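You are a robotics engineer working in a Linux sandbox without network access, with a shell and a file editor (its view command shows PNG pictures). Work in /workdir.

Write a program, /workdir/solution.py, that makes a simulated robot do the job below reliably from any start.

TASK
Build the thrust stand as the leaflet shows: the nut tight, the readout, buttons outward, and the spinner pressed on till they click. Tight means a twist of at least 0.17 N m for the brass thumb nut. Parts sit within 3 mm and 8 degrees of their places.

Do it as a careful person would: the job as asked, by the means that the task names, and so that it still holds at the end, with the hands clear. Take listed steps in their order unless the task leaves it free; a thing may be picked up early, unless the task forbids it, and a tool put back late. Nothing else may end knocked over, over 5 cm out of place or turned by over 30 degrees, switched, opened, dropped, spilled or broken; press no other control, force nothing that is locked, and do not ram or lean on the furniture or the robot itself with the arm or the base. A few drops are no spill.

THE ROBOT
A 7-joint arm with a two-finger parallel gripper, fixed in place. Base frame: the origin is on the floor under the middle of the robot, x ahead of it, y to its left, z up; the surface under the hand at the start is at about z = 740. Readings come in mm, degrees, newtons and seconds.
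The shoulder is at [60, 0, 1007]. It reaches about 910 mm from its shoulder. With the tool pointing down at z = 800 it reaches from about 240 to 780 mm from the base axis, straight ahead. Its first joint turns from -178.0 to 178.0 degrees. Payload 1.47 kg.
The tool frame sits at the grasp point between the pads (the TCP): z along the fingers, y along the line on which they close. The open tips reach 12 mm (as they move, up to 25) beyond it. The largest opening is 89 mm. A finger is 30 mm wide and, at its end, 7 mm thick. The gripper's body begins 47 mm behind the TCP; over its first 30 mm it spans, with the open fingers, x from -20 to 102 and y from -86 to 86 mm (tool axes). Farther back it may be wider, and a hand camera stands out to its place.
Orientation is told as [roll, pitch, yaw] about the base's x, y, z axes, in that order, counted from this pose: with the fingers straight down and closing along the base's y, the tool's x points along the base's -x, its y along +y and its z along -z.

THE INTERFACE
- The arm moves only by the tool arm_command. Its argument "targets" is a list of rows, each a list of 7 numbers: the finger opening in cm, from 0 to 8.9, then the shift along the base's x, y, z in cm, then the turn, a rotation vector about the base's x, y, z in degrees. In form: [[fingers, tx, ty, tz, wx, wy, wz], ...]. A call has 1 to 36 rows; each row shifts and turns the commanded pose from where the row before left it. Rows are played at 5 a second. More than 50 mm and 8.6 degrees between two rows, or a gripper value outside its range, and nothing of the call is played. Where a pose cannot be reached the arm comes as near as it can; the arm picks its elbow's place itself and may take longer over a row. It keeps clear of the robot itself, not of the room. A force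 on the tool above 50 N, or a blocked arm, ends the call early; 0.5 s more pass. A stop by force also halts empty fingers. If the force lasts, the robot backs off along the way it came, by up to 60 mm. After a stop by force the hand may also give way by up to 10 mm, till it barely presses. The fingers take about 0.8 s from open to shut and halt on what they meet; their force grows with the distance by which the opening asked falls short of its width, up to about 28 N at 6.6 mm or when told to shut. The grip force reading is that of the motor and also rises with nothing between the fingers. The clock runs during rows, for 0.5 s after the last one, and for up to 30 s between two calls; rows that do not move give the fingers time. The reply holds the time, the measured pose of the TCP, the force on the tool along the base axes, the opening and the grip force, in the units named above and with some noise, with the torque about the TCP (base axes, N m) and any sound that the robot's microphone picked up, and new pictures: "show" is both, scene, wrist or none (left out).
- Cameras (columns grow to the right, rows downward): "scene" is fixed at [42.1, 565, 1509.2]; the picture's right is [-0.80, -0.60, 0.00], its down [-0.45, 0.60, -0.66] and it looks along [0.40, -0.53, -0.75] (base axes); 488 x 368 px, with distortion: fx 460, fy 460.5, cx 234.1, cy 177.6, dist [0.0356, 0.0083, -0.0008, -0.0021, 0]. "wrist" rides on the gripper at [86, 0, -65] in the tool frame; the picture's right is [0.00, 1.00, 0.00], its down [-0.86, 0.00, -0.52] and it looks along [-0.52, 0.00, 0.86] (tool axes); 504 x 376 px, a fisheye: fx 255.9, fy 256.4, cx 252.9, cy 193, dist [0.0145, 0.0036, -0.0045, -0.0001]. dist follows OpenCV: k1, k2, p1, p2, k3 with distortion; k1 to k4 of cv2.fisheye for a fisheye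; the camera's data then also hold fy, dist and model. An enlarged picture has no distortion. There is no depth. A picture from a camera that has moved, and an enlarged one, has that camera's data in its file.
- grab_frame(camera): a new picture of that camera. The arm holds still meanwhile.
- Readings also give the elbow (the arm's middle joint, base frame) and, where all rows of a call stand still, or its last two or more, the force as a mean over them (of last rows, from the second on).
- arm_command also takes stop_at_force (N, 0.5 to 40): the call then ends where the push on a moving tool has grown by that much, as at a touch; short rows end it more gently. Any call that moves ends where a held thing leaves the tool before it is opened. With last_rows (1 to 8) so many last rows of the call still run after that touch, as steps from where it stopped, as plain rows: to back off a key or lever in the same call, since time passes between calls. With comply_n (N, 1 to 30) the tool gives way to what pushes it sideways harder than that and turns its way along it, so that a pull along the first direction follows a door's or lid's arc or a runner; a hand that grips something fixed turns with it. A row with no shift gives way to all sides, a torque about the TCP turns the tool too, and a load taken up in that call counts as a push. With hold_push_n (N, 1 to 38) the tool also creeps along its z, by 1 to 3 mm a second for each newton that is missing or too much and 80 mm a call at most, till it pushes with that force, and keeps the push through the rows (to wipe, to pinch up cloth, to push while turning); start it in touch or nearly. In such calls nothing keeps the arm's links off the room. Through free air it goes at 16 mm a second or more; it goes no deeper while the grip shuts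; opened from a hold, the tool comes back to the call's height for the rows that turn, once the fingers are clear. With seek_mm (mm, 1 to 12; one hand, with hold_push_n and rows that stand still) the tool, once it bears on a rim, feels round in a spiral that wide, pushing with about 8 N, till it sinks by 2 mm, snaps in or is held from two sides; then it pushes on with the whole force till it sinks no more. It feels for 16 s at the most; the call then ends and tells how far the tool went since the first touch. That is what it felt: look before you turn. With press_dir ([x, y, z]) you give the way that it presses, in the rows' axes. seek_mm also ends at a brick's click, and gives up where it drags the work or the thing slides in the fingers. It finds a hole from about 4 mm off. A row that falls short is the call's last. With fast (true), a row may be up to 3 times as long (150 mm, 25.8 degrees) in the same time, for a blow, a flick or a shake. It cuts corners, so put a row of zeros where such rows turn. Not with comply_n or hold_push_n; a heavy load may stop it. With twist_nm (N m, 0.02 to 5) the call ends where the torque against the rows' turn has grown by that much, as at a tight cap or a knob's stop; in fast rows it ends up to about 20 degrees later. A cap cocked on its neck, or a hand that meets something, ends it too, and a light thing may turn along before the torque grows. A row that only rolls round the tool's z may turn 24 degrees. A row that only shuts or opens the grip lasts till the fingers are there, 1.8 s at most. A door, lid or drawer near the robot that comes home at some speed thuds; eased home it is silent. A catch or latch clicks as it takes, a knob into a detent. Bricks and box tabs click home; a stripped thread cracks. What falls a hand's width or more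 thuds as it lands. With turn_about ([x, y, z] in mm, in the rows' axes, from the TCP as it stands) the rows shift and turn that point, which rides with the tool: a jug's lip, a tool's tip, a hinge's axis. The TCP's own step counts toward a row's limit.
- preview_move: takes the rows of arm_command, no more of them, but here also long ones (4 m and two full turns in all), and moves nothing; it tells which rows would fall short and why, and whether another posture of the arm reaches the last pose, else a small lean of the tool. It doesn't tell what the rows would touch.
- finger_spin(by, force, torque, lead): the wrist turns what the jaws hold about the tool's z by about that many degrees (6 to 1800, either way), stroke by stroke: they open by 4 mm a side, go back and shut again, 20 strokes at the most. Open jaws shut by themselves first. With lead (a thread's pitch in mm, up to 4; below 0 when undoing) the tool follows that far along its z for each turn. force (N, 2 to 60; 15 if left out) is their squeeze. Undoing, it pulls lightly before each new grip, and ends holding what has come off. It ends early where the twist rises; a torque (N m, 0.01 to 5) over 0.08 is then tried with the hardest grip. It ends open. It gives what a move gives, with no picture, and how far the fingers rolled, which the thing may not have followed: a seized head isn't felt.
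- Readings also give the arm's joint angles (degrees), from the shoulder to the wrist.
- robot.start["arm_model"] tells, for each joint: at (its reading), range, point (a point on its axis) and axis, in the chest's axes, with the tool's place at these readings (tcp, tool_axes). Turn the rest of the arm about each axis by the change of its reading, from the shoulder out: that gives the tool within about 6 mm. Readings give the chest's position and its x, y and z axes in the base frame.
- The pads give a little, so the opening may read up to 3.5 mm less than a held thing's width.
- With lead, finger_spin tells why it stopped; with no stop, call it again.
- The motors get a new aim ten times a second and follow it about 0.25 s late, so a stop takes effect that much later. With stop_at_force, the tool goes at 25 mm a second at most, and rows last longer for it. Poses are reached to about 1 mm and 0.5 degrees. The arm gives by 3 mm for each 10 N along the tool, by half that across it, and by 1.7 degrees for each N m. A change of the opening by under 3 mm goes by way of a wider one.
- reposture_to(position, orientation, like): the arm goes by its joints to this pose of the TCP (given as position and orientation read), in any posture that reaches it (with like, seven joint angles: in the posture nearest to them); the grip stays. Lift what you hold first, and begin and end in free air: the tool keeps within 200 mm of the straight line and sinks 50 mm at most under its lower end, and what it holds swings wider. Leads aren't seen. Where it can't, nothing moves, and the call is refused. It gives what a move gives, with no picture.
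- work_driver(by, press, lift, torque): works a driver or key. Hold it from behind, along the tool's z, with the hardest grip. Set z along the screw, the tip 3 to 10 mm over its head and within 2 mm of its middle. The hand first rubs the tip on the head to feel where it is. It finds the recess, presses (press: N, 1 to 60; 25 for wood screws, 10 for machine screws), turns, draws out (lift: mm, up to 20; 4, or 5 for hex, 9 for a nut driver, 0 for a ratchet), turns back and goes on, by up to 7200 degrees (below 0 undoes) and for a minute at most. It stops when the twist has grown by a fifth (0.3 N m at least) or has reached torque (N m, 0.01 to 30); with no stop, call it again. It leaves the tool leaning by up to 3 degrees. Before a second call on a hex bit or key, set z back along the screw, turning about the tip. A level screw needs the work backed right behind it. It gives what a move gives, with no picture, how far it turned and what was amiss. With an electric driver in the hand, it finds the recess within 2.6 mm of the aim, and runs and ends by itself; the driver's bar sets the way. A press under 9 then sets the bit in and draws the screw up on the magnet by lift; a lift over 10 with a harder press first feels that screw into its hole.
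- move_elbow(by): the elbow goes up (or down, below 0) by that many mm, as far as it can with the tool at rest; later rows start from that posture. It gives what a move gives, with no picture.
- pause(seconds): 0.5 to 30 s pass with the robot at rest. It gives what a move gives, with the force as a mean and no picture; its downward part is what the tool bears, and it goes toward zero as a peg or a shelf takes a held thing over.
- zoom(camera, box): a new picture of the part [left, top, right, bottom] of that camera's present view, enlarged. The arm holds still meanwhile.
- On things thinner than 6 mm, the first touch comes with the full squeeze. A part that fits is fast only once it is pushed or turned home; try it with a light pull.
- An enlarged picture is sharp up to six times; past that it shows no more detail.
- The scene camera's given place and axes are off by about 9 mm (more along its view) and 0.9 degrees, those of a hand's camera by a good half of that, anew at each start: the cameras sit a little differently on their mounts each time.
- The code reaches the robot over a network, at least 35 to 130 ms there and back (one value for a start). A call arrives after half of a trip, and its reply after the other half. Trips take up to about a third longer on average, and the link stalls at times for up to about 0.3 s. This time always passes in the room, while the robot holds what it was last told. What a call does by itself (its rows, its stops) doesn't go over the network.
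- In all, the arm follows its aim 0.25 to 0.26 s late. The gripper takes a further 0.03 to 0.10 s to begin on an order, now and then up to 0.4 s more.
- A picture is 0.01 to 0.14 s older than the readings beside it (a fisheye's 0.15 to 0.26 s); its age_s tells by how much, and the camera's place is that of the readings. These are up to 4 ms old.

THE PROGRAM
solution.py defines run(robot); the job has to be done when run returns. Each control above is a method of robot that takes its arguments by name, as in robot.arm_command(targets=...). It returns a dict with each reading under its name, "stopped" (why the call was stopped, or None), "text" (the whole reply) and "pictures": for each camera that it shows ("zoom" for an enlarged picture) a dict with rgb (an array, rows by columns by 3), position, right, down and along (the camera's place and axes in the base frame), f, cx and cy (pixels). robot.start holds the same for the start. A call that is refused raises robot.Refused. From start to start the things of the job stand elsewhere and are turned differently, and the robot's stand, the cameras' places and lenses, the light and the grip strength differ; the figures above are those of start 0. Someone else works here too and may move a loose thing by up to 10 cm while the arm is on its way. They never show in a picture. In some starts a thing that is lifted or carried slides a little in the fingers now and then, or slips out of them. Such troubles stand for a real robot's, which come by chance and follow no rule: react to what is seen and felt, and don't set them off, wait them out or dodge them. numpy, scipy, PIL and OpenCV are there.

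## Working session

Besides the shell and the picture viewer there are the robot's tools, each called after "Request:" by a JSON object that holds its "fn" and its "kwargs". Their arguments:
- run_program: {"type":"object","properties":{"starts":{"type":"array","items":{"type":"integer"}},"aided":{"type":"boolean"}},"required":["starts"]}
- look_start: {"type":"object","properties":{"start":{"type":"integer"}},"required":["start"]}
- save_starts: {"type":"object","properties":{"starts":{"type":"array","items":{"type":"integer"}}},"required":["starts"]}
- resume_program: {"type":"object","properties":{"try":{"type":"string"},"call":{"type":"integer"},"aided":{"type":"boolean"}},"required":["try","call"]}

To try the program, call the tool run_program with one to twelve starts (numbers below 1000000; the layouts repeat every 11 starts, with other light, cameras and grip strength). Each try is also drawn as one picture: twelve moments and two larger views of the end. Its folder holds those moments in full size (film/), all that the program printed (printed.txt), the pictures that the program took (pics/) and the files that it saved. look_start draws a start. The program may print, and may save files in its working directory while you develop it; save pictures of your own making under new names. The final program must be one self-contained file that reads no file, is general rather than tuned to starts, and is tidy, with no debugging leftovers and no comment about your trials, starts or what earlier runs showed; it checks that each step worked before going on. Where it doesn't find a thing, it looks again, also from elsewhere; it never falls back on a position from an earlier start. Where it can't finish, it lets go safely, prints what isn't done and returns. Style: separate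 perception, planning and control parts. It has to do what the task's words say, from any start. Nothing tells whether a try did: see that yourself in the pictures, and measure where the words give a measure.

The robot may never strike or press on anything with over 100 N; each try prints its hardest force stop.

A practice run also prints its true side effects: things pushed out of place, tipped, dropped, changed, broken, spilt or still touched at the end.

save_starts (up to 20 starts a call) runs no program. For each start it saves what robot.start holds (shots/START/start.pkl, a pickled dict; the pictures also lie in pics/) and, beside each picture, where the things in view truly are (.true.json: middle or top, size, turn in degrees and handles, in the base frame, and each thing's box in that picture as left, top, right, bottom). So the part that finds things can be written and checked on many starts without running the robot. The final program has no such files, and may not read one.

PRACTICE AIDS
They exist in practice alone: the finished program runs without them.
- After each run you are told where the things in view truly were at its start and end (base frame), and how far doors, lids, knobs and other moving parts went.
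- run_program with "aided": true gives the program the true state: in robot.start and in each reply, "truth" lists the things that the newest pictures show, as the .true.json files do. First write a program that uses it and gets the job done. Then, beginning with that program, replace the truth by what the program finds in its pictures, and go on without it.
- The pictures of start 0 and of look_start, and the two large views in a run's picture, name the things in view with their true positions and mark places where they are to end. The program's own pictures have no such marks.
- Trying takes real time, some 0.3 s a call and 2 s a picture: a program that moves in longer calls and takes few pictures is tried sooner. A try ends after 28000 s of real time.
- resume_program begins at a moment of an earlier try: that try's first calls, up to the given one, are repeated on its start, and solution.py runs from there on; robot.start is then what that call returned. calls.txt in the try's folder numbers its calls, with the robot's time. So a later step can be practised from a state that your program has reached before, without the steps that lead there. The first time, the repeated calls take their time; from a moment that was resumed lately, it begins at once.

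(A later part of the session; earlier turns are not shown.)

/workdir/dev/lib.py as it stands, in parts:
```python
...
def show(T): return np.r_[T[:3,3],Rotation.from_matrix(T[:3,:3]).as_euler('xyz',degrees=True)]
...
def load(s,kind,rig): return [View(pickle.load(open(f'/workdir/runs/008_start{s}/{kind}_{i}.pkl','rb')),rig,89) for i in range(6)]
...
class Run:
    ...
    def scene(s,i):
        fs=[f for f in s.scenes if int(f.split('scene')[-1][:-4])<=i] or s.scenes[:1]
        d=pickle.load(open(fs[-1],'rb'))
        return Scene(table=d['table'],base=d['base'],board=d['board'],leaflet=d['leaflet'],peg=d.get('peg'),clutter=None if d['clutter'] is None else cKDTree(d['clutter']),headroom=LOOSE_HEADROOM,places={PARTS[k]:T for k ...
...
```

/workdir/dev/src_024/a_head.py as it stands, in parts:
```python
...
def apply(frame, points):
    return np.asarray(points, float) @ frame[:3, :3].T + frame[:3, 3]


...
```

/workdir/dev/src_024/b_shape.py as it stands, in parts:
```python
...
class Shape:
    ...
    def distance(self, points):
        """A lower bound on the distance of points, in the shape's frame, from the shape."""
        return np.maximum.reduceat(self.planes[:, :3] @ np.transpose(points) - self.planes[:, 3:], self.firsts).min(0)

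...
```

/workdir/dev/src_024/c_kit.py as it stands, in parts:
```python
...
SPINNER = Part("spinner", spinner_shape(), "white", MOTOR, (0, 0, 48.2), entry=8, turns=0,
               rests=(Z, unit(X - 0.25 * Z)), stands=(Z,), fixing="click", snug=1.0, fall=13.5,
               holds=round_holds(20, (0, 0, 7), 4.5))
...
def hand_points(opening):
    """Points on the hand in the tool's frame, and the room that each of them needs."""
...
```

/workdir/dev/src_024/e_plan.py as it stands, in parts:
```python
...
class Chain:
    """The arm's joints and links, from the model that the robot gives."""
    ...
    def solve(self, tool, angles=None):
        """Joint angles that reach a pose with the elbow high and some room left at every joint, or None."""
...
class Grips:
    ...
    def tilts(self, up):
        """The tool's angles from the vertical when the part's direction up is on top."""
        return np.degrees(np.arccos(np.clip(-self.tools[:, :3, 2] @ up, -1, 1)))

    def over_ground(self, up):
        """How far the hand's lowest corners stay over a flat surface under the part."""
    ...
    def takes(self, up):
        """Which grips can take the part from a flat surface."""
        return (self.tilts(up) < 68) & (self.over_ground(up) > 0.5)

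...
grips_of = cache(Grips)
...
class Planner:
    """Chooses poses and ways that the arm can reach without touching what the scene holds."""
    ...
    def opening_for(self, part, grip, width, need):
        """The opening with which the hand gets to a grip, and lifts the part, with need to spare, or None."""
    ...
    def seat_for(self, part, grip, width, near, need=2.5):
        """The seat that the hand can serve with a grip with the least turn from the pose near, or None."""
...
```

```bash
cd /workdir && sed -n 1,340p src/d_see.py
```

```text
# ======================================================================================================
# Perception
# ======================================================================================================

def ramp(value, zero, one):
    return np.clip((value - zero) / (one - zero), 0, 1)


def colour_maps(rgb):
    """For each of COLOURS, how much each pixel is of that colour, from 0 to 1."""
    hue, saturation, value = cv2.split(cv2.cvtColor(cv2.GaussianBlur(rgb, (0, 0), 0.7) / 255, cv2.COLOR_RGB2HSV))

    def near(middle, width, paleness=0.35):
        vivid = ramp(saturation, paleness, 1.4 * paleness) * ramp(value, 0.08, 0.16)
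        return ramp(np.abs(wrapped(hue - middle)), width + 5, width) * vivid

    return np.stack([near(45, 10), near(28, 10), near(-2, 12), near(105, 30), near(212, 18, 0.23),
                     ramp(value, 0.33, 0.23), ramp(saturation, 0.35, 0.25) * ramp(value, 0.15, 0.24)])


def unhidden(eye, points, blockers):
    """Which points can be seen from eye past the (shape, pose) pairs of blockers."""
    seen = np.ones(len(points), bool)
    rays = points - eye
    lengths = (rays * rays).sum(1)
    for shape, frame in blockers:
        offset = apply(frame, shape.middle) - eye
        nearest = rays * np.clip(rays @ offset / lengths, 0, 1)[:, None] - offset
        close = seen & ((nearest * nearest).sum(1) < shape.radius ** 2)
        if close.any():
            local = inverse(frame)
            seen[close] = ~shape.hides(apply(local, eye), apply(local, points[close]))
    return seen


@dataclass
class Rig:
    """The true wrist camera as seen from the place that the robot gives for it."""
    correction: np.ndarray = field(default_factory=pose)


def given_tool(picture):
    """The tool's pose as it follows from the place that the robot gives for a wrist picture."""
    axes = Rotation.from_matrix(np.c_[picture["right"], picture["down"], picture["along"]]).as_matrix()
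    return pose(axes, picture["position"]) @ inverse(CAMERA_IN_TOOL)


class View:
    """One enlarged picture of the wrist camera."""

    def __init__(self, picture, rig, opening):
        self.rgb = picture["rgb"].astype(np.float32)
        self.f, self.centre = picture["f"], np.array([picture["cx"], picture["cy"]])
        self.tool, self.rig = given_tool(picture), rig
        self.given = self.tool @ CAMERA_IN_TOOL
        self.size = np.array(self.rgb.shape[1::-1])
        self.fingers = fingers_shape(round(opening))
        self._cache = {}

    @property
    def frame(self):
        return self.given @ self.rig.correction

    @property
    def eye(self):
        return self.frame[:3, 3]

    def _cached(self, key, make):
        if key not in self._cache:
            self._cache[key] = make()
        return self._cache[key]

    def project(self, points):
        """Pixels and depths of points."""
        local = apply(inverse(self.frame), points)
        depth = np.maximum(local[..., 2], 1.0)
        return local[..., :2] / depth[..., None] * self.f + self.centre, depth

    def sample(self, image, points, shifts):
        """The values of an image of this view at points, a row for each shift of them."""
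        frame = self.frame
        points, shifts = (np.float32(some @ frame[:3, :3]) for some in (points - frame[:3, 3], shifts))
        x, y, depth = (shifts[:, None, axis] + points[:, axis] for axis in range(3))
        scale = np.float32(self.f) / np.maximum(depth, 1)
        return cv2.remap(image, x * scale + float(self.centre[0]), y * scale + float(self.centre[1]), cv2.INTER_LINEAR)

    def rays(self, pixels):
        flat = (np.asarray(pixels, float) - self.centre) / self.f
        return unit(np.concatenate([flat, np.ones_like(flat[..., :1])], -1) @ self.frame[:3, :3].T)

    def on_level(self, pixels, z):
        """Where the rays of pixels meet the level z."""
        rays = self.rays(pixels)
        return self.eye + rays * ((z - self.eye[2]) / np.minimum(rays[..., 2:], -1e-3))

    def scale(self, point):
        """Pixels for each mm at a point."""
        return self.f / float(self.project(point)[1])

    def inside(self, pixels):
        return ((pixels > 3) & (pixels < self.size - 4)).all(-1)

    def sees(self, points, blockers=()):
        """Which points are in the picture and behind neither the fingers nor a (shape, pose) of blockers."""
        points = np.atleast_2d(points)
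        pixels = self.project(points)[0]
        seen = self.inside(pixels)
        if np.any(seen):
            seen[seen] = unhidden(self.eye, points[seen], [(self.fingers, self.tool)] + list(blockers))
        return seen

    def blurred(self, sigma):
        sigma = round(sigma, 1)
        return self._cached(("blurred", sigma), lambda: cv2.GaussianBlur(self.rgb, (0, 0), sigma))

    @property
    def colours(self):
        return self._cached("colours", lambda: colour_maps(self.rgb))

    def edge_field(self, sigma):
        """Thin edges, spread by sigma pixels: their strength, and their doubled direction as a vector."""
        sigma = 1.3 ** round(np.log(max(sigma, 0.9)) / np.log(1.3))
        thin = self._cached("edges", self._thin_edges)
        return self._cached(("field", sigma), lambda: cv2.GaussianBlur(thin, (0, 0), sigma) * (2.5 * sigma))

    def bumps(self, radius):
        """How much whiter a round spot of about radius pixels is than what lies around it on every side."""
        disc = cv2.getStructuringElement(cv2.MORPH_ELLIPSE, (2 * round(0.4 * radius) + 1,) * 2)
        body, reach = cv2.morphologyEx(self.blurred(0.7).min(2), cv2.MORPH_OPEN, disc), round(1.7 * radius)
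        ends = [np.round(reach * (1 + facing(angle)[:2])).astype(int).tolist() for angle in range(0, 360, 45)]
        spokes = [cv2.line(np.zeros((2 * reach + 1,) * 2, np.uint8), (reach, reach), end, 1) for end in ends]
        around = np.max([cv2.erode(body, spoke) for spoke in spokes], 0)
        return cv2.GaussianBlur(np.sqrt((body - around) / (body + 20)), (0, 0), 0.5 * radius)

    def _thin_edges(self):
        image = self.blurred(1.0)
        dx, dy = (cv2.Sobel(image, cv2.CV_32F, *order, scale=1 / 8) for order in ((1, 0), (0, 1)))
        xx, yy, xy = (dx * dx).sum(2), (dy * dy).sum(2), (dx * dy).sum(2)
        angle = np.arctan2(2 * xy, xx - yy) / 2
        slope = np.sqrt(np.hypot(xx - yy, 2 * xy))
        columns, rows = np.meshgrid(*(np.arange(n, dtype=np.float32) for n in self.size))
        ahead, astern = (cv2.remap(slope, columns + s * np.cos(angle), rows + s * np.sin(angle), cv2.INTER_LINEAR)
                         for s in (1, -1))
        strength = ramp(slope, 2.5, 9) * (slope >= ahead) * (slope > astern)
        return np.dstack([strength, strength * np.cos(2 * angle), strength * np.sin(2 * angle)]).astype(np.float32)


def agreement(shape, frame, views, blur, shifts=np.zeros((1, 3)), samples=90, blockers=()):
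    """How well the views show a shape at a pose, from 0 to 1, for each shift of that pose.

    blur is how far, in mm, an edge may lie from where it is expected.
    """
    edge_sum, edge_count = np.zeros(len(shifts)), 0
    colour_sum, colour_count = np.zeros((len(COLOURS), len(shifts))), np.zeros((len(COLOURS), 1))
    middle = apply(frame, shape.middle)
    for view in views:
        eye = apply(inverse(frame), view.eye)
        (points, tangents), (spots, kinds) = shape.outline(eye, samples), shape.colours(eye)
        points, tangents, spots = apply(frame, points), tangents @ frame[:3, :3].T, apply(frame, spots)
        edges_seen, spots_seen = np.split(view.sees(np.r_[points, spots], blockers), [len(points)])
        if edges_seen.any():
            points, tangents = points[edges_seen], tangents[edges_seen]
            u, v = unit(view.project(points + 0.1 * tangents)[0] - view.project(points)[0]).T.astype(np.float32)
            found = view.sample(view.edge_field(blur * view.scale(middle)), points, shifts)
            edge_sum += np.clip(found[..., 1] * (v * v - u * u) - found[..., 2] * (2 * u * v), 0, 1).sum(1)
            edge_count += len(points)
        for kind in np.unique(kinds[spots_seen]):
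            these = spots[spots_seen & (kinds == kind)]
            colour_sum[kind] += view.sample(view.colours[kind], these, shifts).sum(1)
            colour_count[kind] += len(these)
    weight = np.minimum(colour_count, 6)
    shares = 0.1 + 0.9 * colour_sum / np.maximum(colour_count, 1)
    colour = np.exp((weight * np.log(shares)).sum(0) / (weight.sum() + 1))
    return edge_sum / (edge_count + 0.15 * samples) * colour ** 0.7


def match_edges(shape, frame, view, reach, blockers=()):
    """Finds the picture's edges within about reach mm of a shape's outline.

    Gives the outline's points, the normals of the planes through the eye and the edges found, the points'
    distances from those planes, and weights.
    """
    points, tangents = shape.outline(apply(inverse(frame), view.eye))
    points, tangents = apply(frame, points), tangents @ frame[:3, :3].T
    seen = view.sees(points, blockers)
    if not seen.any():
        return np.zeros((0, 3)), np.zeros((0, 3)), np.zeros(0), np.zeros(0)
    points, tangents = points[seen], tangents[seen]
    pixels, depth = view.project(points)
    along = unit(view.project(points + 0.1 * tangents)[0] - pixels)
    across = along[:, ::-1] * (-1, 1)
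    step = max(0.5, reach * view.f / np.median(depth) / 10)
    steps = np.arange(-12, 13)
    profile = 0
    for aside in (-2, 0, 2):
        at = (pixels + aside * step * along)[:, None] + step * steps[:, None] * across[:, None]
        at = at.astype(np.float32)
        profile = profile + cv2.remap(view.blurred(max(0.6, 0.7 * step)), at[..., 0], at[..., 1], cv2.INTER_LINEAR,
                                      borderMode=cv2.BORDER_REPLICATE) / 3
    slope = np.linalg.norm(profile[:, 2:] - profile[:, :-2], axis=2)
    before, here, after = slope[:, :-2], slope[:, 1:-1], slope[:, 2:]
    merit = np.sqrt(here) * (here >= after) * (here > before) * np.exp(-0.5 * (steps[2:-2] / 6) ** 2)
    best = (np.arange(len(points)), merit.argmax(1))
    fraction = 0.5 * (before - after)[best] / np.minimum((before - 2 * here + after)[best], -1e-6)
    found = pixels + (step * (steps[2:-2][best[1]] + np.clip(fraction, -1, 1)))[:, None] * across
    normals = unit(np.cross(view.rays(found), view.rays(found + along)))
    return points, normals, ((points - view.eye) * normals).sum(1), ramp(here[best], 4, 20) * (merit[best] > 0)


def _motion_rows(points, normals, frame):
    """How the distances grow as the points shift along, and turn about, the axes of a frame."""
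    axes = frame[:3, :3]
    return np.c_[normals @ axes, np.radians(np.cross(points - frame[:3, 3], normals)) @ axes]


def _robust_step(rows, distances, weights, reach, stiffness, so_far):
    """The least-squares step that passes over stray edges, with springs that resist the whole way so far."""
    step = np.zeros(rows.shape[1])
    for spread in (0.6, 0.45, 0.3, 0.25, 0.25):
        kept = weights / (1 + ((distances + rows @ step) / (spread * reach)) ** 2) ** 2
        normal = rows.T @ (rows * kept[:, None]) + np.diag(stiffness + 0.05)
        step = -np.linalg.solve(normal, rows.T @ (kept * distances) + stiffness * so_far)
    return step


SURE = 0.55
FAR = 30.0
UNKNOWN_HEADROOM = 290.0
STAND_HEADROOM = 200.0
LOOSE_HEADROOM = 88.0
CARRY_HEADROOM = 44.0
GROUND_ALLOWANCE = 3.5
FREE = np.zeros(6)
LEVEL = np.array([0, 0, 0, 1e4, 1e4, 0])
SLIDING = np.array([0, 0, 1e4, 1e4, 1e4, 0])


def refine(shape, frame, views, reaches, stiffness=FREE, axes=np.eye(3), blockers=()):
    """Moves a pose till the shape's outline lies on the edges of the views; stiffness is along axes."""
    so_far = np.zeros(6)
    for reach in reaches:
        pivot = pose(axes, apply(frame, shape.middle))
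        matches = [match_edges(shape, frame, view, reach, blockers) for view in views]
        points, normals, distances, weights = (np.concatenate(column) for column in zip(*matches))
        step = _robust_step(_motion_rows(points, normals, pivot), distances, weights, reach, stiffness, so_far)
        frame = nudged(pivot, step) @ inverse(pivot) @ frame
        so_far += step
    return frame


def grid(reach, step, heights=(0,)):
    line = np.arange(-round(reach / step), round(reach / step) + 1) * step
    return np.array([(x, y, z) for x in line for y in line for z in heights], float)


def best_shift(shape, frame, views, blur, shifts, blockers=()):
    """The best agreement among shifts of a pose, and that pose."""
    scores = agreement(shape, frame, views, blur, shifts, blockers=blockers)
    return float(scores.max()), shifted(frame, shifts[scores.argmax()])


def ranked(results):
    return sorted(results, key=lambda result: -result[0])


def quality(shape, frame, views, blockers=(), blur=0.6):
    """The agreement of a fitted pose, with its edges held to about half a millimetre."""
    return float(agreement(shape, frame, views, blur, samples=250, blockers=blockers)[0])


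def turned_about(frame, pivot, rotation):
    return pose(rotation, pivot - rotation @ pivot) @ frame


def calibrate(rig, base, views):
    """Corrects the camera's mount from views of the level base, and gives the base's pose."""
    fits = []
    for view in views:
        shifts = grid(15, 1.5) @ view.frame[:3, :3].T
        fit = best_shift(BASE, base, [view], 2.0, shifts)[1]
        fits.append(refine(BASE, fit, [view], (4, 3, 2, 1.5, 1.2), np.array([0, 0, 0, 1, 1, 1.0])))
    for reach in (1.5, 1.2, 0.8, 0.8):
        matches = []
        for view, fit in zip(views, fits):
            points, normals, _, weights = match_edges(BASE, fit, view, reach)
            matches.append((apply(inverse(fit), points), normals @ view.frame[:3, :3], weights))
        for spread in (12, 4, reach):
            rows, distances = [], []
            for view, (points, normals, _) in zip(views, matches):
                points, normals = apply(base, points), normals @ view.frame[:3, :3].T
                rows.append(np.c_[_motion_rows(points, normals, base), -_motion_rows(points, normals, view.frame)])
                distances.append(((points - view.eye) * normals).sum(1))
            weights = np.concatenate([match[2] for match in matches])
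            step = _robust_step(np.vstack(rows), np.concatenate(distances), weights, spread,
                                np.r_[LEVEL, FREE], np.zeros(12))
            base, rig.correction = nudged(base, step[:6]), nudged(rig.correction, step[6:])
        fits = [base] * len(views)
    return turned_about(base, base[:3, 3], aligning(base[:3, 2], Z))


class Floor:
    """A level grid over all that the arm can reach, onto which pictures are laid."""
    STEP = 5.0

    def __init__(self, views, z, blockers=()):
        xs, ys = np.arange(100, 1100, self.STEP), np.arange(-900, 900, self.STEP)
        self.points = np.dstack(np.meshgrid(xs, ys, indexing="ij") + (np.full((len(xs), len(ys)), float(z)),))
        flat = self.points.reshape(-1, 3)
        self.views = views
        self.seen = [view.sees(flat, blockers).reshape(self.points.shape[:2]) for view in views]
        self.pixels = [view.project(self.points)[0].astype(np.float32) for view in views]

    def mean(self, image_of, doubt=0.2):
        """The mean over the views of image_of(view, pixels for each mm); doubt lowers it where few views see."""
        total = 0
        for view, seen, pixels in zip(self.views, self.seen, self.pixels):
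            image = image_of(view, view.scale(view.on_level(view.size / 2, self.points[0, 0, 2])))
            total = total + seen * cv2.remap(image, pixels[..., 0], pixels[..., 1], cv2.INTER_LINEAR)
        return np.float32(total / (np.sum(self.seen, 0) + doubt))

    def colour(self, name, spread):
        index = COLOURS.index(name)
        return self.mean(lambda view, scale: cv2.GaussianBlur(view.colours[index], (0, 0), spread * scale))

    def bars(self, length, width):
        """How clearly all four sides of a bar of that size show around each point, whichever way it lies."""
        grey = self.mean(lambda view, scale: view.blurred(1.5 * scale)[..., 1], doubt=1e-3)
        slopes = np.dstack(np.gradient(np.log(grey + 20)))
        slopes *= cv2.erode(np.uint8(np.any(self.seen, 0)), np.ones((3, 3)))[..., None]
        best = 0
        for angle in range(0, 180, 10):
            along, across, support = facing(angle)[:2], facing(angle + 90)[:2], 1
            for normal, run, out, span in ((across, along, width, length), (along, across, length, width - 8)):
                edges = np.float32(np.sqrt(ramp(np.abs(slopes @ normal) - 0.5 * np.abs(slopes @ run), 0, 0.08)))
                for side in (out * normal, -out * normal):
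                    ends = 12 + (side + np.outer((1, -1), span * run))[:, ::-1] / (2 * self.STEP)
                    line = cv2.line(np.zeros((25, 25)), *np.int32(np.round(16 * ends)).tolist(), 1, shift=4)
                    support = support * cv2.filter2D(edges, -1, line / line.sum()).clip(0)
            best = np.maximum(best, support)
        return np.sqrt(best)
```

```bash
cd /workdir && sed -n 340,674p src/d_see.py
```

```text
        return np.sqrt(best)

    def peaks(self, scores, apart, least):
        """The (score, point) of the local maxima of scores, the highest first."""
        scores, size = np.float32(scores), 2 * int(apart / self.STEP) + 1
        top = (scores >= cv2.dilate(scores, np.ones((size, size), np.uint8))) & (scores > least)
        return ranked(zip(scores[top], self.points[top]))


def nearest_views(views, point, count, blockers=()):
    """Up to count views that show a point, those that show it best first."""
    around = point + grid(12, 12)
    merits = [(view.sees(around, blockers).mean() * view.scale(point), index) for index, view in enumerate(views)]
    return [views[index] for merit, index in ranked(merits)[:count] if merit > 0]


def find_base(views, table):
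    """The pose of the base, found by its blue plate in a view that shows all of it, or None."""
    floor, fits = Floor(views, table + 23), []
    for _, spot in floor.peaks(floor.colour("blue", 45), 100, 0.2)[:2]:
        near = nearest_views(views, spot, 4)
        starts = [pose(turn(Z * yaw), (spot[0], spot[1], table + BOARD_THICKNESS)) for yaw in range(0, 360, 6)]
        frame = ranked(best_shift(BASE, start, near, 4, grid(36, 4)) for start in starts)[0][1]
        frame = refine(BASE, frame, near, (9, 7, 5, 4), LEVEL)
        if any(view.sees(apply(frame, BASE.points)).mean() > 0.85 for view in near):
            fits.append((quality(BASE, frame, near, blur=3), frame))
    fits = ranked(fits)
    return fits[0][1] if fits and fits[0][0] > 0.25 else None


def settle_flat(shape, frame, z, views, blockers):
    """The (quality, pose) of a big thing that stands level at a height, near a pose."""
    frame = shifted(frame, Z * (z - frame[2, 3]))
    turns = [turned_about(frame, apply(frame, shape.middle), turn(Z * yaw)) for yaw in (-2, -1, 0, 1, 2)]
    frame = ranked(best_shift(shape, start, views, 2.5, grid(20, 2.5), blockers) for start in turns)[0][1]
    frame = refine(shape, frame, views, (5, 3, 2), SLIDING, blockers=blockers)
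    return quality(shape, frame, views, blockers, blur=2), frame


def find_flat(shape, starts, views, reach, blockers):
    """The (quality, pose) of a big thing that stands level within reach of one of the starts."""
    results = ranked(best_shift(shape, start, views, 7, grid(reach, 9), blockers) for start in starts)
    return ranked(settle_flat(shape, frame, frame[2, 3], views, blockers) for _, frame in results[:3])[0]


def find_board(views, base):
    starts = [base @ pose(turn(Z * yaw)) for yaw in range(-12, 13, 3)]
    return find_flat(BOARD, starts, views, 90, [(BASE, base)])[1]


def find_leaflet(views, base):
    """The pose of the leaflet, which leans behind the board, or None."""
    places = product(range(-20, 21, 4), (-120, 0, 120))
    starts = [base @ pose(turn(Z * yaw), (x, 250, -BOARD_THICKNESS)) for yaw, x in places]
    score, frame = find_flat(LEAFLET, starts, views, 100, ())
    return frame if score > 0.2 else None


def find_clutter(views, table, blockers):
    """The points of the table that are covered by coloured things too big to be parts of the kit."""
    floor = Floor(views, table + CLUTTER_HEIGHT / 2, blockers)
    cover = floor.mean(lambda view, _: view.colours[:COLOURS.index("blue")].max(0))
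    discs = [cv2.getStructuringElement(cv2.MORPH_ELLIPSE, (size, size)) for size in (3, 13)]
    mask = cv2.morphologyEx((cover > 0.4).astype(np.uint8), cv2.MORPH_CLOSE, discs[0])
    for contour in cv2.findContours(mask, cv2.RETR_EXTERNAL, cv2.CHAIN_APPROX_SIMPLE)[0]:
        cv2.drawContours(mask, [contour], 0, 1, cv2.FILLED)
    points = floor.points[cv2.morphologyEx(mask, cv2.MORPH_OPEN, discs[1]) > 0]
    return cKDTree(points[:, :2]) if len(points) else None


def likely_spots(part, floor, scene):
    """The (score, point) where a part may lie, the likeliest first: by its colour, else by its outline."""
    size = part.shape.high - part.shape.low
    if part.colour == "white":
        scores = floor.mean(lambda view, scale: view.bumps(size[0] / 2 * scale))
    elif part.colour:
        scores = floor.colour(part.colour, 0.5 * part.shape.radius)
    else:
        scores = floor.bars(size[0], size[1] - 1)
    return floor.peaks(scores * scene.plausibility(floor.points), 20, 0.03)


def resting(shape, up, yaw, point):
    """The pose of a shape that lies with its direction up on top, its middle over a point of a surface."""
    rotation = turn(Z * yaw) @ aligning(up, Z)
    middle = rotation @ shape.middle
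    return pose(rotation, (point[0] - middle[0], point[1] - middle[1], point[2] - (shape.points @ up).min()))


def rest_of(part, frame):
    """The direction of the part, in its own frame, that would be on top if it lay level."""
    up = frame[2, :3]
    if part.turns == 0 and abs(up[2]) < 0.7:
        return turn(Z * heading(up)) @ part.rests[-1]
    return max((X, -X, Y, -Y, Z, -Z), key=lambda direction: direction @ up)


def levelled(part, frame):
    """The pose turned about the part's middle till it lies level."""
    return turned_about(frame, apply(frame, part.shape.middle), aligning(frame[:3, :3] @ rest_of(part, frame), Z))


def rough_poses(part, point, levels, views, reach, blockers, rests):
    """(Agreement, pose) of a part that rests on one of levels within reach of a point, the best first."""
    shape, results = part.shape, []
    blur = float(np.clip(shape.radius / 9, 1.5, 3))
    shifts = grid(reach, 1.3 * blur, np.subtract(levels, levels[0]))
    for up in rests:
        span = 360 if abs(up[2]) < 0.99 else 360 / part.turns if part.turns else 1
        for yaw in np.arange(0, span, 10 if shape.radius > 25 else 15):
            frame = resting(shape, up, yaw, (point[0], point[1], levels[0]))
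            results.append(best_shift(shape, frame, views, blur, shifts, blockers))
    return ranked(results)


def polish(part, frame, views, blockers, reaches=(3, 2, 1.3, 0.8, 0.8)):
    """Fits a part both level and freely, and gives the quality and pose of the one that the views bear out."""
    free = refine(part.shape, frame, views, reaches, blockers=blockers)
    level = refine(part.shape, levelled(part, free), views, reaches[1:], LEVEL, blockers=blockers)
    free_quality, level_quality = (quality(part.shape, fit, views, blockers) for fit in (free, level))
    return (free_quality, free) if free_quality > level_quality + 0.05 else (level_quality, level)


def best_lean(shape, frame, views, blockers):
    """The best (agreement, pose) that is reached by leaning and shifting a pose step by step."""
    blur = float(np.clip(shape.radius / 15, 1, 1.5))
    shifts = grid(3.5 * blur, 1.2 * blur, np.arange(-3, 4) * 1.2 * blur)
    best = (0.0, frame)
    for _ in range(3):
        leans = [turned_about(best[1], apply(best[1], shape.middle), turn(lean)) for lean in grid(12, 12)]
        before, best = best, ranked(best_shift(shape, lean, views, blur, shifts, blockers) for lean in leans)[0]
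        if best[0] < 1.05 * before[0] or np.allclose(best[1][:3, :3], before[1][:3, :3]):
            break
    return best


def exact_pose(part, rough, views, blockers):
    """The best (quality, pose) that grows out of rough poses when the part may also lie aslant."""
    seeds = []
    for _, frame in rough:
        if len(seeds) < 4 and all(np.linalg.norm(turn_of(frame[:3, :3] @ s[:3, :3].T)) > 25 for s in seeds):
            seeds.append(frame)
    fits = ranked(best_lean(part.shape, seed, views, blockers) for seed in seeds)
    return ranked(polish(part, frame, views, blockers) for score, frame in fits if score >= 0.75 * fits[0][0])[0]


def right_way_round(part, fit, views, scene):
    """The best (quality, pose) among a fit and its half turns, for a part whose body looks alike both ways."""
    fits = [fit]
    for axis in () if part.core is None else (X, Y, Z) if part.turns == 1 else (X,):
        twin = nudged(fit[1], np.r_[0, 0, 0, 180 * axis], part.core * Z)
        score, frame = polish(part, twin, views, scene.things(part), (2, 1.3, 0.8))
        fits.append((score - 0.02, frame))
    return ranked((score * (not scene.is_sunk(part, frame)), frame) for score, frame in fits)[0]


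@dataclass
class Scene:
    """What is known of the work place.

    places holds the poses of the parts that have been seen; headroom is the height over the table that
    the hand keeps on its way, for the sake of what has not been seen or has been moved since.
    """
    table: float = TABLE_HEIGHT
    base: np.ndarray = None
    board: np.ndarray = None
    leaflet: np.ndarray = None
    peg: np.ndarray = None
    clutter: cKDTree = None
    headroom: float = UNKNOWN_HEADROOM
    places: dict = field(default_factory=dict)
    fitted: list = field(default_factory=list)

    def things(self, skip=None):
        """The (shape, pose) of all that stands on the board or the table."""
        things = [(BASE, self.base), (LEAFLET, self.leaflet), (PEG, self.peg)]
        things += [(part.shape, frame) for part, frame in self.places.items() if part is not skip]
        return [thing for thing in things if thing[1] is not None]

    def middle(self, part):
        return apply(self.places[part], part.shape.middle)

    def neighbours(self, part):
        """The parts of later steps that lie near a part, the nearest first."""
        gaps = [(other.shape.radius - np.linalg.norm(self.middle(other) - self.middle(part)), other)
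                for other in STEPS[STEPS.index(part) + 1:] if other in self.places]
        return [other for gap, other in ranked(gaps) if gap > -75]

    def plausibility(self, points):
        """How likely a loose part is to lie at points: less so on the base, and far from the board."""
        on_base = (np.abs(apply(inverse(self.base), points)[..., :2]) < BASE.high[:2]).all(-1)
        return np.where(on_base, 0.7, 1) / (1 + (self.off_board(points).clip(0) / 200) ** 2)

    def off_board(self, points):
        """How far points lie beyond the board's border, below 0 on the board."""
        return (np.abs(apply(inverse(self.board), points)[..., :2]) - np.divide(BOARD_SIZE, 2)).max(-1)

    def levels(self, part, point, radius):
        """The heights at which a part may rest within radius of a point."""
        if self.is_over_seat(part, point, 12) and point[2] > self.seats(part)[0][2, 3]:
            return list(self.seats(part)[0][2, 3] + np.arange(0, part.entry + 2, 4.0))
        decks = [(other.shape, self.places[other], 20.0) for other in (CELL, READOUT) if other in self.fitted]
        levels, covered = [], False
        for shape, frame, top in decks + [(BASE, self.base, BASE_THICKNESS), (BOARD, self.board, 0.0)]:
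            outside = np.max(np.abs(apply(inverse(frame), point) - shape.middle)[:2] - (shape.high - shape.middle)[:2])
            if outside < radius and not covered:
                levels.append(frame[2, 3] + top)
            covered |= outside < -radius
        return levels + [self.table] * (not covered)

    def over_levels(self, part, frame):
        """How far a part's lowest point is over each of the levels on which it may rest."""
        lowest = apply(frame, part.shape.points)[:, 2].min()
        return [lowest - level for level in self.levels(part, apply(frame, part.shape.middle), part.shape.radius)]

    def is_sunk(self, part, frame):
        """Whether a pose has a part deep in the ground or in what has been built."""
        built = [(other.shape, self.places[other]) for other in self.fitted if other is not part]
        depths = [shape.distance(apply(inverse(place) @ frame, part.shape.points)).min()
                  for shape, place in built + [(BASE, self.base)]]
        return min(*depths, max(self.over_levels(part, frame))) < -5

    def clearance(self, points, radii=0.0, skip=None):
        """The least room, up to FAR, between balls and all but the part skip.

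        The table and the board count as a little farther off, since a light touch of them does no harm.
        """
        radii = np.broadcast_to(radii, len(points))
        least = min(FAR, (points[:, 2] - radii).min() - self.table + GROUND_ALLOWANCE)
        for shape, frame in self.things(skip) + [(BOARD, self.board)] * (self.board is not None):
            local = apply(inverse(frame), points)
            near = np.maximum(shape.low - local, local - shape.high).max(1) < FAR + radii
            if near.any():
                room = (shape.distance(local[near]) - radii[near]).min()
                least = min(least, room + GROUND_ALLOWANCE * (shape is BOARD))
        above = points[:, 2] - radii - self.table - CLUTTER_HEIGHT
        low = above < FAR
        if self.clutter is not None and low.any():
            aside = self.clutter.query(points[low, :2], distance_upper_bound=FAR + LINK_RADIUS)[0] - radii[low]
            least = min(least, np.maximum(aside, above[low]).min())
        return float(least)

    def seats(self, part):
        """The poses at which a part sits right, on its parent as that was last seen."""
        carrier = self.base if part.parent is None else self.places[part.parent]
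        rotation = carrier[:3, :3] if part.turns == 4 else self.base[:3, :3]
        count = part.turns or 12
        return [pose(rotation @ turn(Z * 360 * index / count), apply(carrier, part.place)) for index in range(count)]

    def is_over_seat(self, part, point, within):
        """Whether a point is over or under the middle of a part's seat, once that seat has been built."""
        if part.parent is not None and part.parent not in self.fitted:
            return False
        return np.linalg.norm((apply(self.seats(part)[0], part.shape.middle) - point)[:2]) < within

    def nearest_seat(self, part, frame):
        return min(self.seats(part), key=lambda seat: angle_between(seat[:3, 0], frame[:3, 0]))

    def misfit(self, part):
        """How far a part is from its seat: sideways, upward, in degrees of tilt and in degrees of twist."""
        frame = self.places[part]
        seat = self.nearest_seat(part, frame)
        offset, twist = (frame - seat)[:3, 3], angle_between(frame[:3, 0], seat[:3, 0]) * (part.turns > 0)
        return float(np.linalg.norm(offset[:2])), float(offset[2]), angle_between(frame[:3, 2], Z), twist

    def is_taken(self, point, part):
        """Whether a known thing that could be mistaken for a part stands at a point."""
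        if self.clutter is not None and self.clutter.query(point[:2])[0] < 10:
            return True
        unlike = [other.shape for other in self.fitted if part.colour and other.colour != part.colour]
        return any(shape.distance(apply(inverse(frame), [point - 8 * Z]))[0] < 6
                   for shape, frame in self.things(part) if shape is not BASE and shape not in unlike)


def sight_part(part, floor, scene, tried=()):
    """The (merit, pose) of the best match for a part in wide views, away from the points tried."""
    def is_new(point):
        return all(np.linalg.norm((point - other)[:2]) > 15 + 0.3 * part.shape.radius for other in tried)

    spots = (found for found in likely_spots(part, floor, scene) if is_new(found[1]))
    spots = list(islice((found for found in spots if not scene.is_taken(found[1], part)), 4))
    best = (0.0, None)
    for score, spot in spots:
        views, trust = nearest_views(floor.views, spot, 3, scene.things(part)), np.sqrt(score / spots[0][0])
        merit, frame = fit_part(part, spot, 10 + 0.35 * part.shape.radius, views, scene, 0.75 * best[0] / trust)
        if trust * merit > best[0] and is_new(apply(frame, part.shape.middle)):
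            best = trust * merit, frame
        if best[0] > SURE:
            break
    return best


def fit_part(part, point, reach, views, scene, least=0.0):
    """The best (quality, pose) of a part that rests within reach of a point; it is tried upright first."""
    blockers, levels = scene.things(part), scene.levels(part, point, part.shape.radius + reach)
    best = (0.0, None)
    for rests in (part.rests[:1], part.rests[1:]):
        rough = rough_poses(part, point, levels, views, reach, blockers, rests)
        if rough and rough[0][0] > max(least, 0.75 * best[0], 0.12):
            fit = exact_pose(part, rough, views, blockers)
            fit = right_way_round(part, fit, views, scene) if scene.is_sunk(part, fit[1]) else fit
            best = fit if fit[0] > 1.1 * best[0] else best
        if best[0] > SURE and angle_between(best[1][:3, 2], Z) < 1:
            break
    return best


def grounded(part, frame, views, scene):
    """The pose of a loose part, set exactly on the level that it stands on."""
    gap, lean = min(scene.over_levels(part, frame), key=abs), angle_between(frame[2, :3], rest_of(part, frame))
    if abs(gap) > 2.5 or lean > 0.5 or scene.is_over_seat(part, apply(frame, part.shape.middle), 12):
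        return frame
    return refine(part.shape, shifted(frame, -gap * Z), views, (1.3, 0.8, 0.8), SLIDING, blockers=scene.things(part))


def held_pose(part, expected, view, anywhere=False):
    """The (quality, pose) of a part between the pads that has sagged a little, or that may have slid anywhere.

    One view hardly tells a shift along the line of sight, so a small shift is put down to gravity.
    """
    shape, across = part.shape, view.tool[:3, 1]
    ahead = unit(np.cross(across, Z))
    axes, pad = np.c_[ahead, across, np.cross(ahead, across)], apply(view.tool, Z * 18)
    if anywhere:
        starts = [turned_about(expected, pad, turn(across * angle)) for angle in range(-30, 31, 3)]
        shifts = grid(18, 1.2)[:, [0, 2, 1]]
    else:
        starts = [expected @ pose(turn(Z * angle)) for angle in (range(-12, 13, 2) if part is PROPELLER else [0])]
        shifts = np.outer(np.arange(-6, 2.1, 0.5), Z)
    start = ranked(best_shift(shape, start, [view], 1.0, shifts @ axes.T) for start in starts)[0][1]
    stiffness = np.array([0.05 if anywhere else 8.0, 0.5, 0.05, 0.5, 0.1, 0.5])
    fit = refine(shape, start, [view], (2, 1.5, 1.5, 1.2, 1, 1), stiffness, axes)
    return quality(shape, fit, [view]), fit
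```

```bash
cd /workdir && cat > /tmp/c.py <<'E'
exec(open('/workdir/dev/lib.py').read()); exec(open('/workdir/src/e_plan.py').read())
R=Run('024_start22'); chain=Chain(pickle.load(open(f'/workdir/shots/0/start.pkl','rb')))
g=grips_of(SPINNER)
sc=R.scene(534); pl=Planner(chain,sc); T=sc.places[SPINNER]; up=T[2,:3]
print(show(sc.base),[p.name for p in sc.fitted],chain.limits)
ok=g.takes(up)&(g.tilts(Z)<100)&(np.abs(g.tools[:,:3,1]@up)<0.1)
for k in np.flatnonzero(ok):
    tool=T@g.tools[k]
    if tool[2,0]<0: continue
    op=pl.opening_for(SPINNER,g.tools[k],20,2.5)
    print('  ',g.tilts(up)[k].round(),g.tilts(Z)[k].round(),g.tools[k][:3,3],g.over_ground(up)[k].round(1),g.over_ground(Z)[k].round(1),chain.solve(tool) is not None,op,round(SPINNER.shape.distance(apply(g.tools[k],hand_points(21)[0])).min(),1),pl.seat_for(SPINNER,g.tools[k],20,tool) is not None)
E
OMP_NUM_THREADS=1 python3 /tmp/c.py
```

```text
[451.52 138.86 747.8    0.    -0.   -89.1 ] ['readout', 'load cell', 'thumb nut', 'motor post', 'motor', 'propeller'] [[-175.  175.]
 [-116.  118.]
 [-175.  175.]
 [  -3.  181.]
 [-175.  175.]
 [ -95.  178.]
 [-175.  175.]]
   7.0 98.0 [20.28 -0.    4.33] 4.7 -112.0 False None 0.5 False
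   7.0 98.0 [16.31 -0.    4.85] 0.8 -111.4 False None 0.5 False
   7.0 98.0 [21.76 -0.    4.13] 6.2 -112.2 False None 0.5 False
   7.0 98.0 [21.06 -0.   10.28] 4.0 -106.0 False None 0.5 False
   7.0 98.0 [22.55 -0.   10.08] 5.5 -106.2 False None 0.5 False
   7.0 98.0 [19.49 -0.   -1.62] 5.4 -117.9 False None 0.5 False
   7.0 98.0 [15.53 -0.   -1.1 ] 1.4 -117.4 False None 0.5 False
   7.0 98.0 [20.98 -0.   -1.81] 6.9 -118.1 False None 0.6 False
   7.0 98.0 [21.58 -0.   14.25] 3.6 -102.0 False None 0.5 False
   7.0 98.0 [23.07 -0.   14.05] 5.1 -102.2 False None 0.5 False
   7.0 98.0 [18.97 -0.   -5.58] 5.9 -121.9 False None 0.5 False
   7.0 98.0 [15.   -0.   -5.06] 1.9 -121.4 False None 0.5 False
   7.0 98.0 [20.46 -0.   -5.78] 7.4 -122.1 False None 0.5 False
   14.0 90.0 [20.45 -0.    7.  ] 2.9 -97.0 False None 0.5 False
   14.0 90.0 [21.95 -0.    7.  ] 4.4 -97.0 False None 0.5 False
   14.0 90.0 [20.45 -0.   13.  ] 1.5 -91.0 False None 0.5 False
   14.0 90.0 [21.95 -0.   13.  ] 2.9 -91.0 False None 0.5 False
   14.0 90.0 [20.45 -0.    1.  ] 4.4 -103.0 False None 0.5 False
   14.0 90.0 [21.95 -0.    1.  ] 5.8 -103.0 False None 0.5 False
   14.0 90.0 [21.95 -0.   17.  ] 1.9 -87.0 False None 0.5 False
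   14.0 90.0 [20.45 -0.   -3.  ] 5.3 -107.0 False None 0.5 False
   14.0 90.0 [16.45 -0.   -3.  ] 1.5 -107.0 False None 0.5 False
   14.0 90.0 [21.95 -0.   -3.  ] 6.8 -107.0 False None 0.5 False
   22.0 83.0 [20.28 -0.    9.67] 1.2 -87.3 False None 0.5 False
   22.0 83.0 [21.76 -0.    9.87] 2.6 -87.1 False None 0.5 False
   22.0 83.0 [21.06 -0.    3.72] 3.4 -93.3 False None 0.5 False
   22.0 83.0 [22.55 -0.    3.92] 4.8 -93.1 False None 0.5 False
   22.0 83.0 [21.58 -0.   -0.25] 4.9 -97.2 False None 0.5 False
   22.0 83.0 [17.62 -0.   -0.77] 1.2 -97.7 False None 0.5 False
   22.0 83.0 [23.07 -0.   -0.05] 6.3 -97.0 False None 0.5 False
   29.0 75.0 [21.2  -0.   12.68] 1.0 -75.6 False None 0.5 False
   29.0 75.0 [21.31 -0.    6.5 ] 2.6 -81.8 False None 0.5 False
   29.0 75.0 [22.76 -0.    6.89] 3.9 -81.4 False None 0.5 False
   29.0 75.0 [22.34 -0.    2.63] 4.5 -85.7 False None 0.5 False
   29.0 75.0 [18.48 -0.    1.6 ] 1.1 -86.7 False None 0.5 False
   29.0 75.0 [23.79 -0.    3.02] 5.9 -85.3 False None 0.5 False
   37.0 68.0 [21.19 -0.    9.28] 1.9 -68.8 False None 0.5 False
   37.0 68.0 [22.58 -0.    9.86] 3.1 -68.2 False None 0.5 False
   37.0 68.0 [22.72 -0.    5.59] 4.3 -72.5 False None 0.5 False
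   37.0 68.0 [19.03 -0.    4.06] 1.1 -74.0 False None 0.5 False
   37.0 68.0 [24.11 -0.    6.16] 5.5 -71.9 False None 0.5 False
   44.0 60.0 [20.71 -0.   12.03] 1.4 -54.5 False None 0.5 False
   44.0 60.0 [22.01 -0.   12.78] 2.5 -53.8 False None 0.5 False
   44.0 60.0 [22.71 -0.    8.57] 4.2 -58.0 False None 0.5 False
   44.0 60.0 [19.25 -0.    6.57] 1.3 -60.0 False None 0.5 False
   44.0 60.0 [24.01 -0.    9.32] 5.3 -57.3 False None 0.5 False
   52.0 53.0 [19.88 -0.   14.69] 1.1 -39.2 False None 0.5 False
   52.0 53.0 [21.07 -0.   15.6 ] 2.0 -38.3 False None 0.5 False
   52.0 53.0 [22.31 -0.   11.52] 4.2 -42.4 False None 0.5 False
   52.0 53.0 [19.14 -0.    9.08] 1.7 -44.8 False None 0.5 False
   52.0 53.0 [23.5  -0.   12.43] 5.1 -41.5 False None 0.5 False
   59.0 45.0 [18.7  -0.   17.22] 0.9 -23.1 False None 0.5 False
   59.0 45.0 [19.76 -0.   18.28] 1.6 -22.0 False None 0.5 False
   59.0 45.0 [21.53 -0.   14.39] 4.3 -25.9 False None 0.5 False
   59.0 45.0 [18.7  -0.   11.56] 2.3 -28.7 False None 0.5 False
   59.0 45.0 [22.59 -0.   15.45] 5.1 -24.9 False None 0.5 False
   67.0 38.0 [17.21 -0.   19.57] 0.9 -9.4 False None 0.5 False
   67.0 38.0 [18.12 -0.   20.76] 1.5 -8.2 False None 0.5 False
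   67.0 38.0 [20.38 -0.   17.14] 4.5 -11.8 False None 0.5 False
   67.0 38.0 [17.95 -0.   13.96] 2.9 -15.0 False None 0.5 False
   67.0 38.0 [21.3  -0.   18.33] 5.1 -10.6 False None 0.5 False
```

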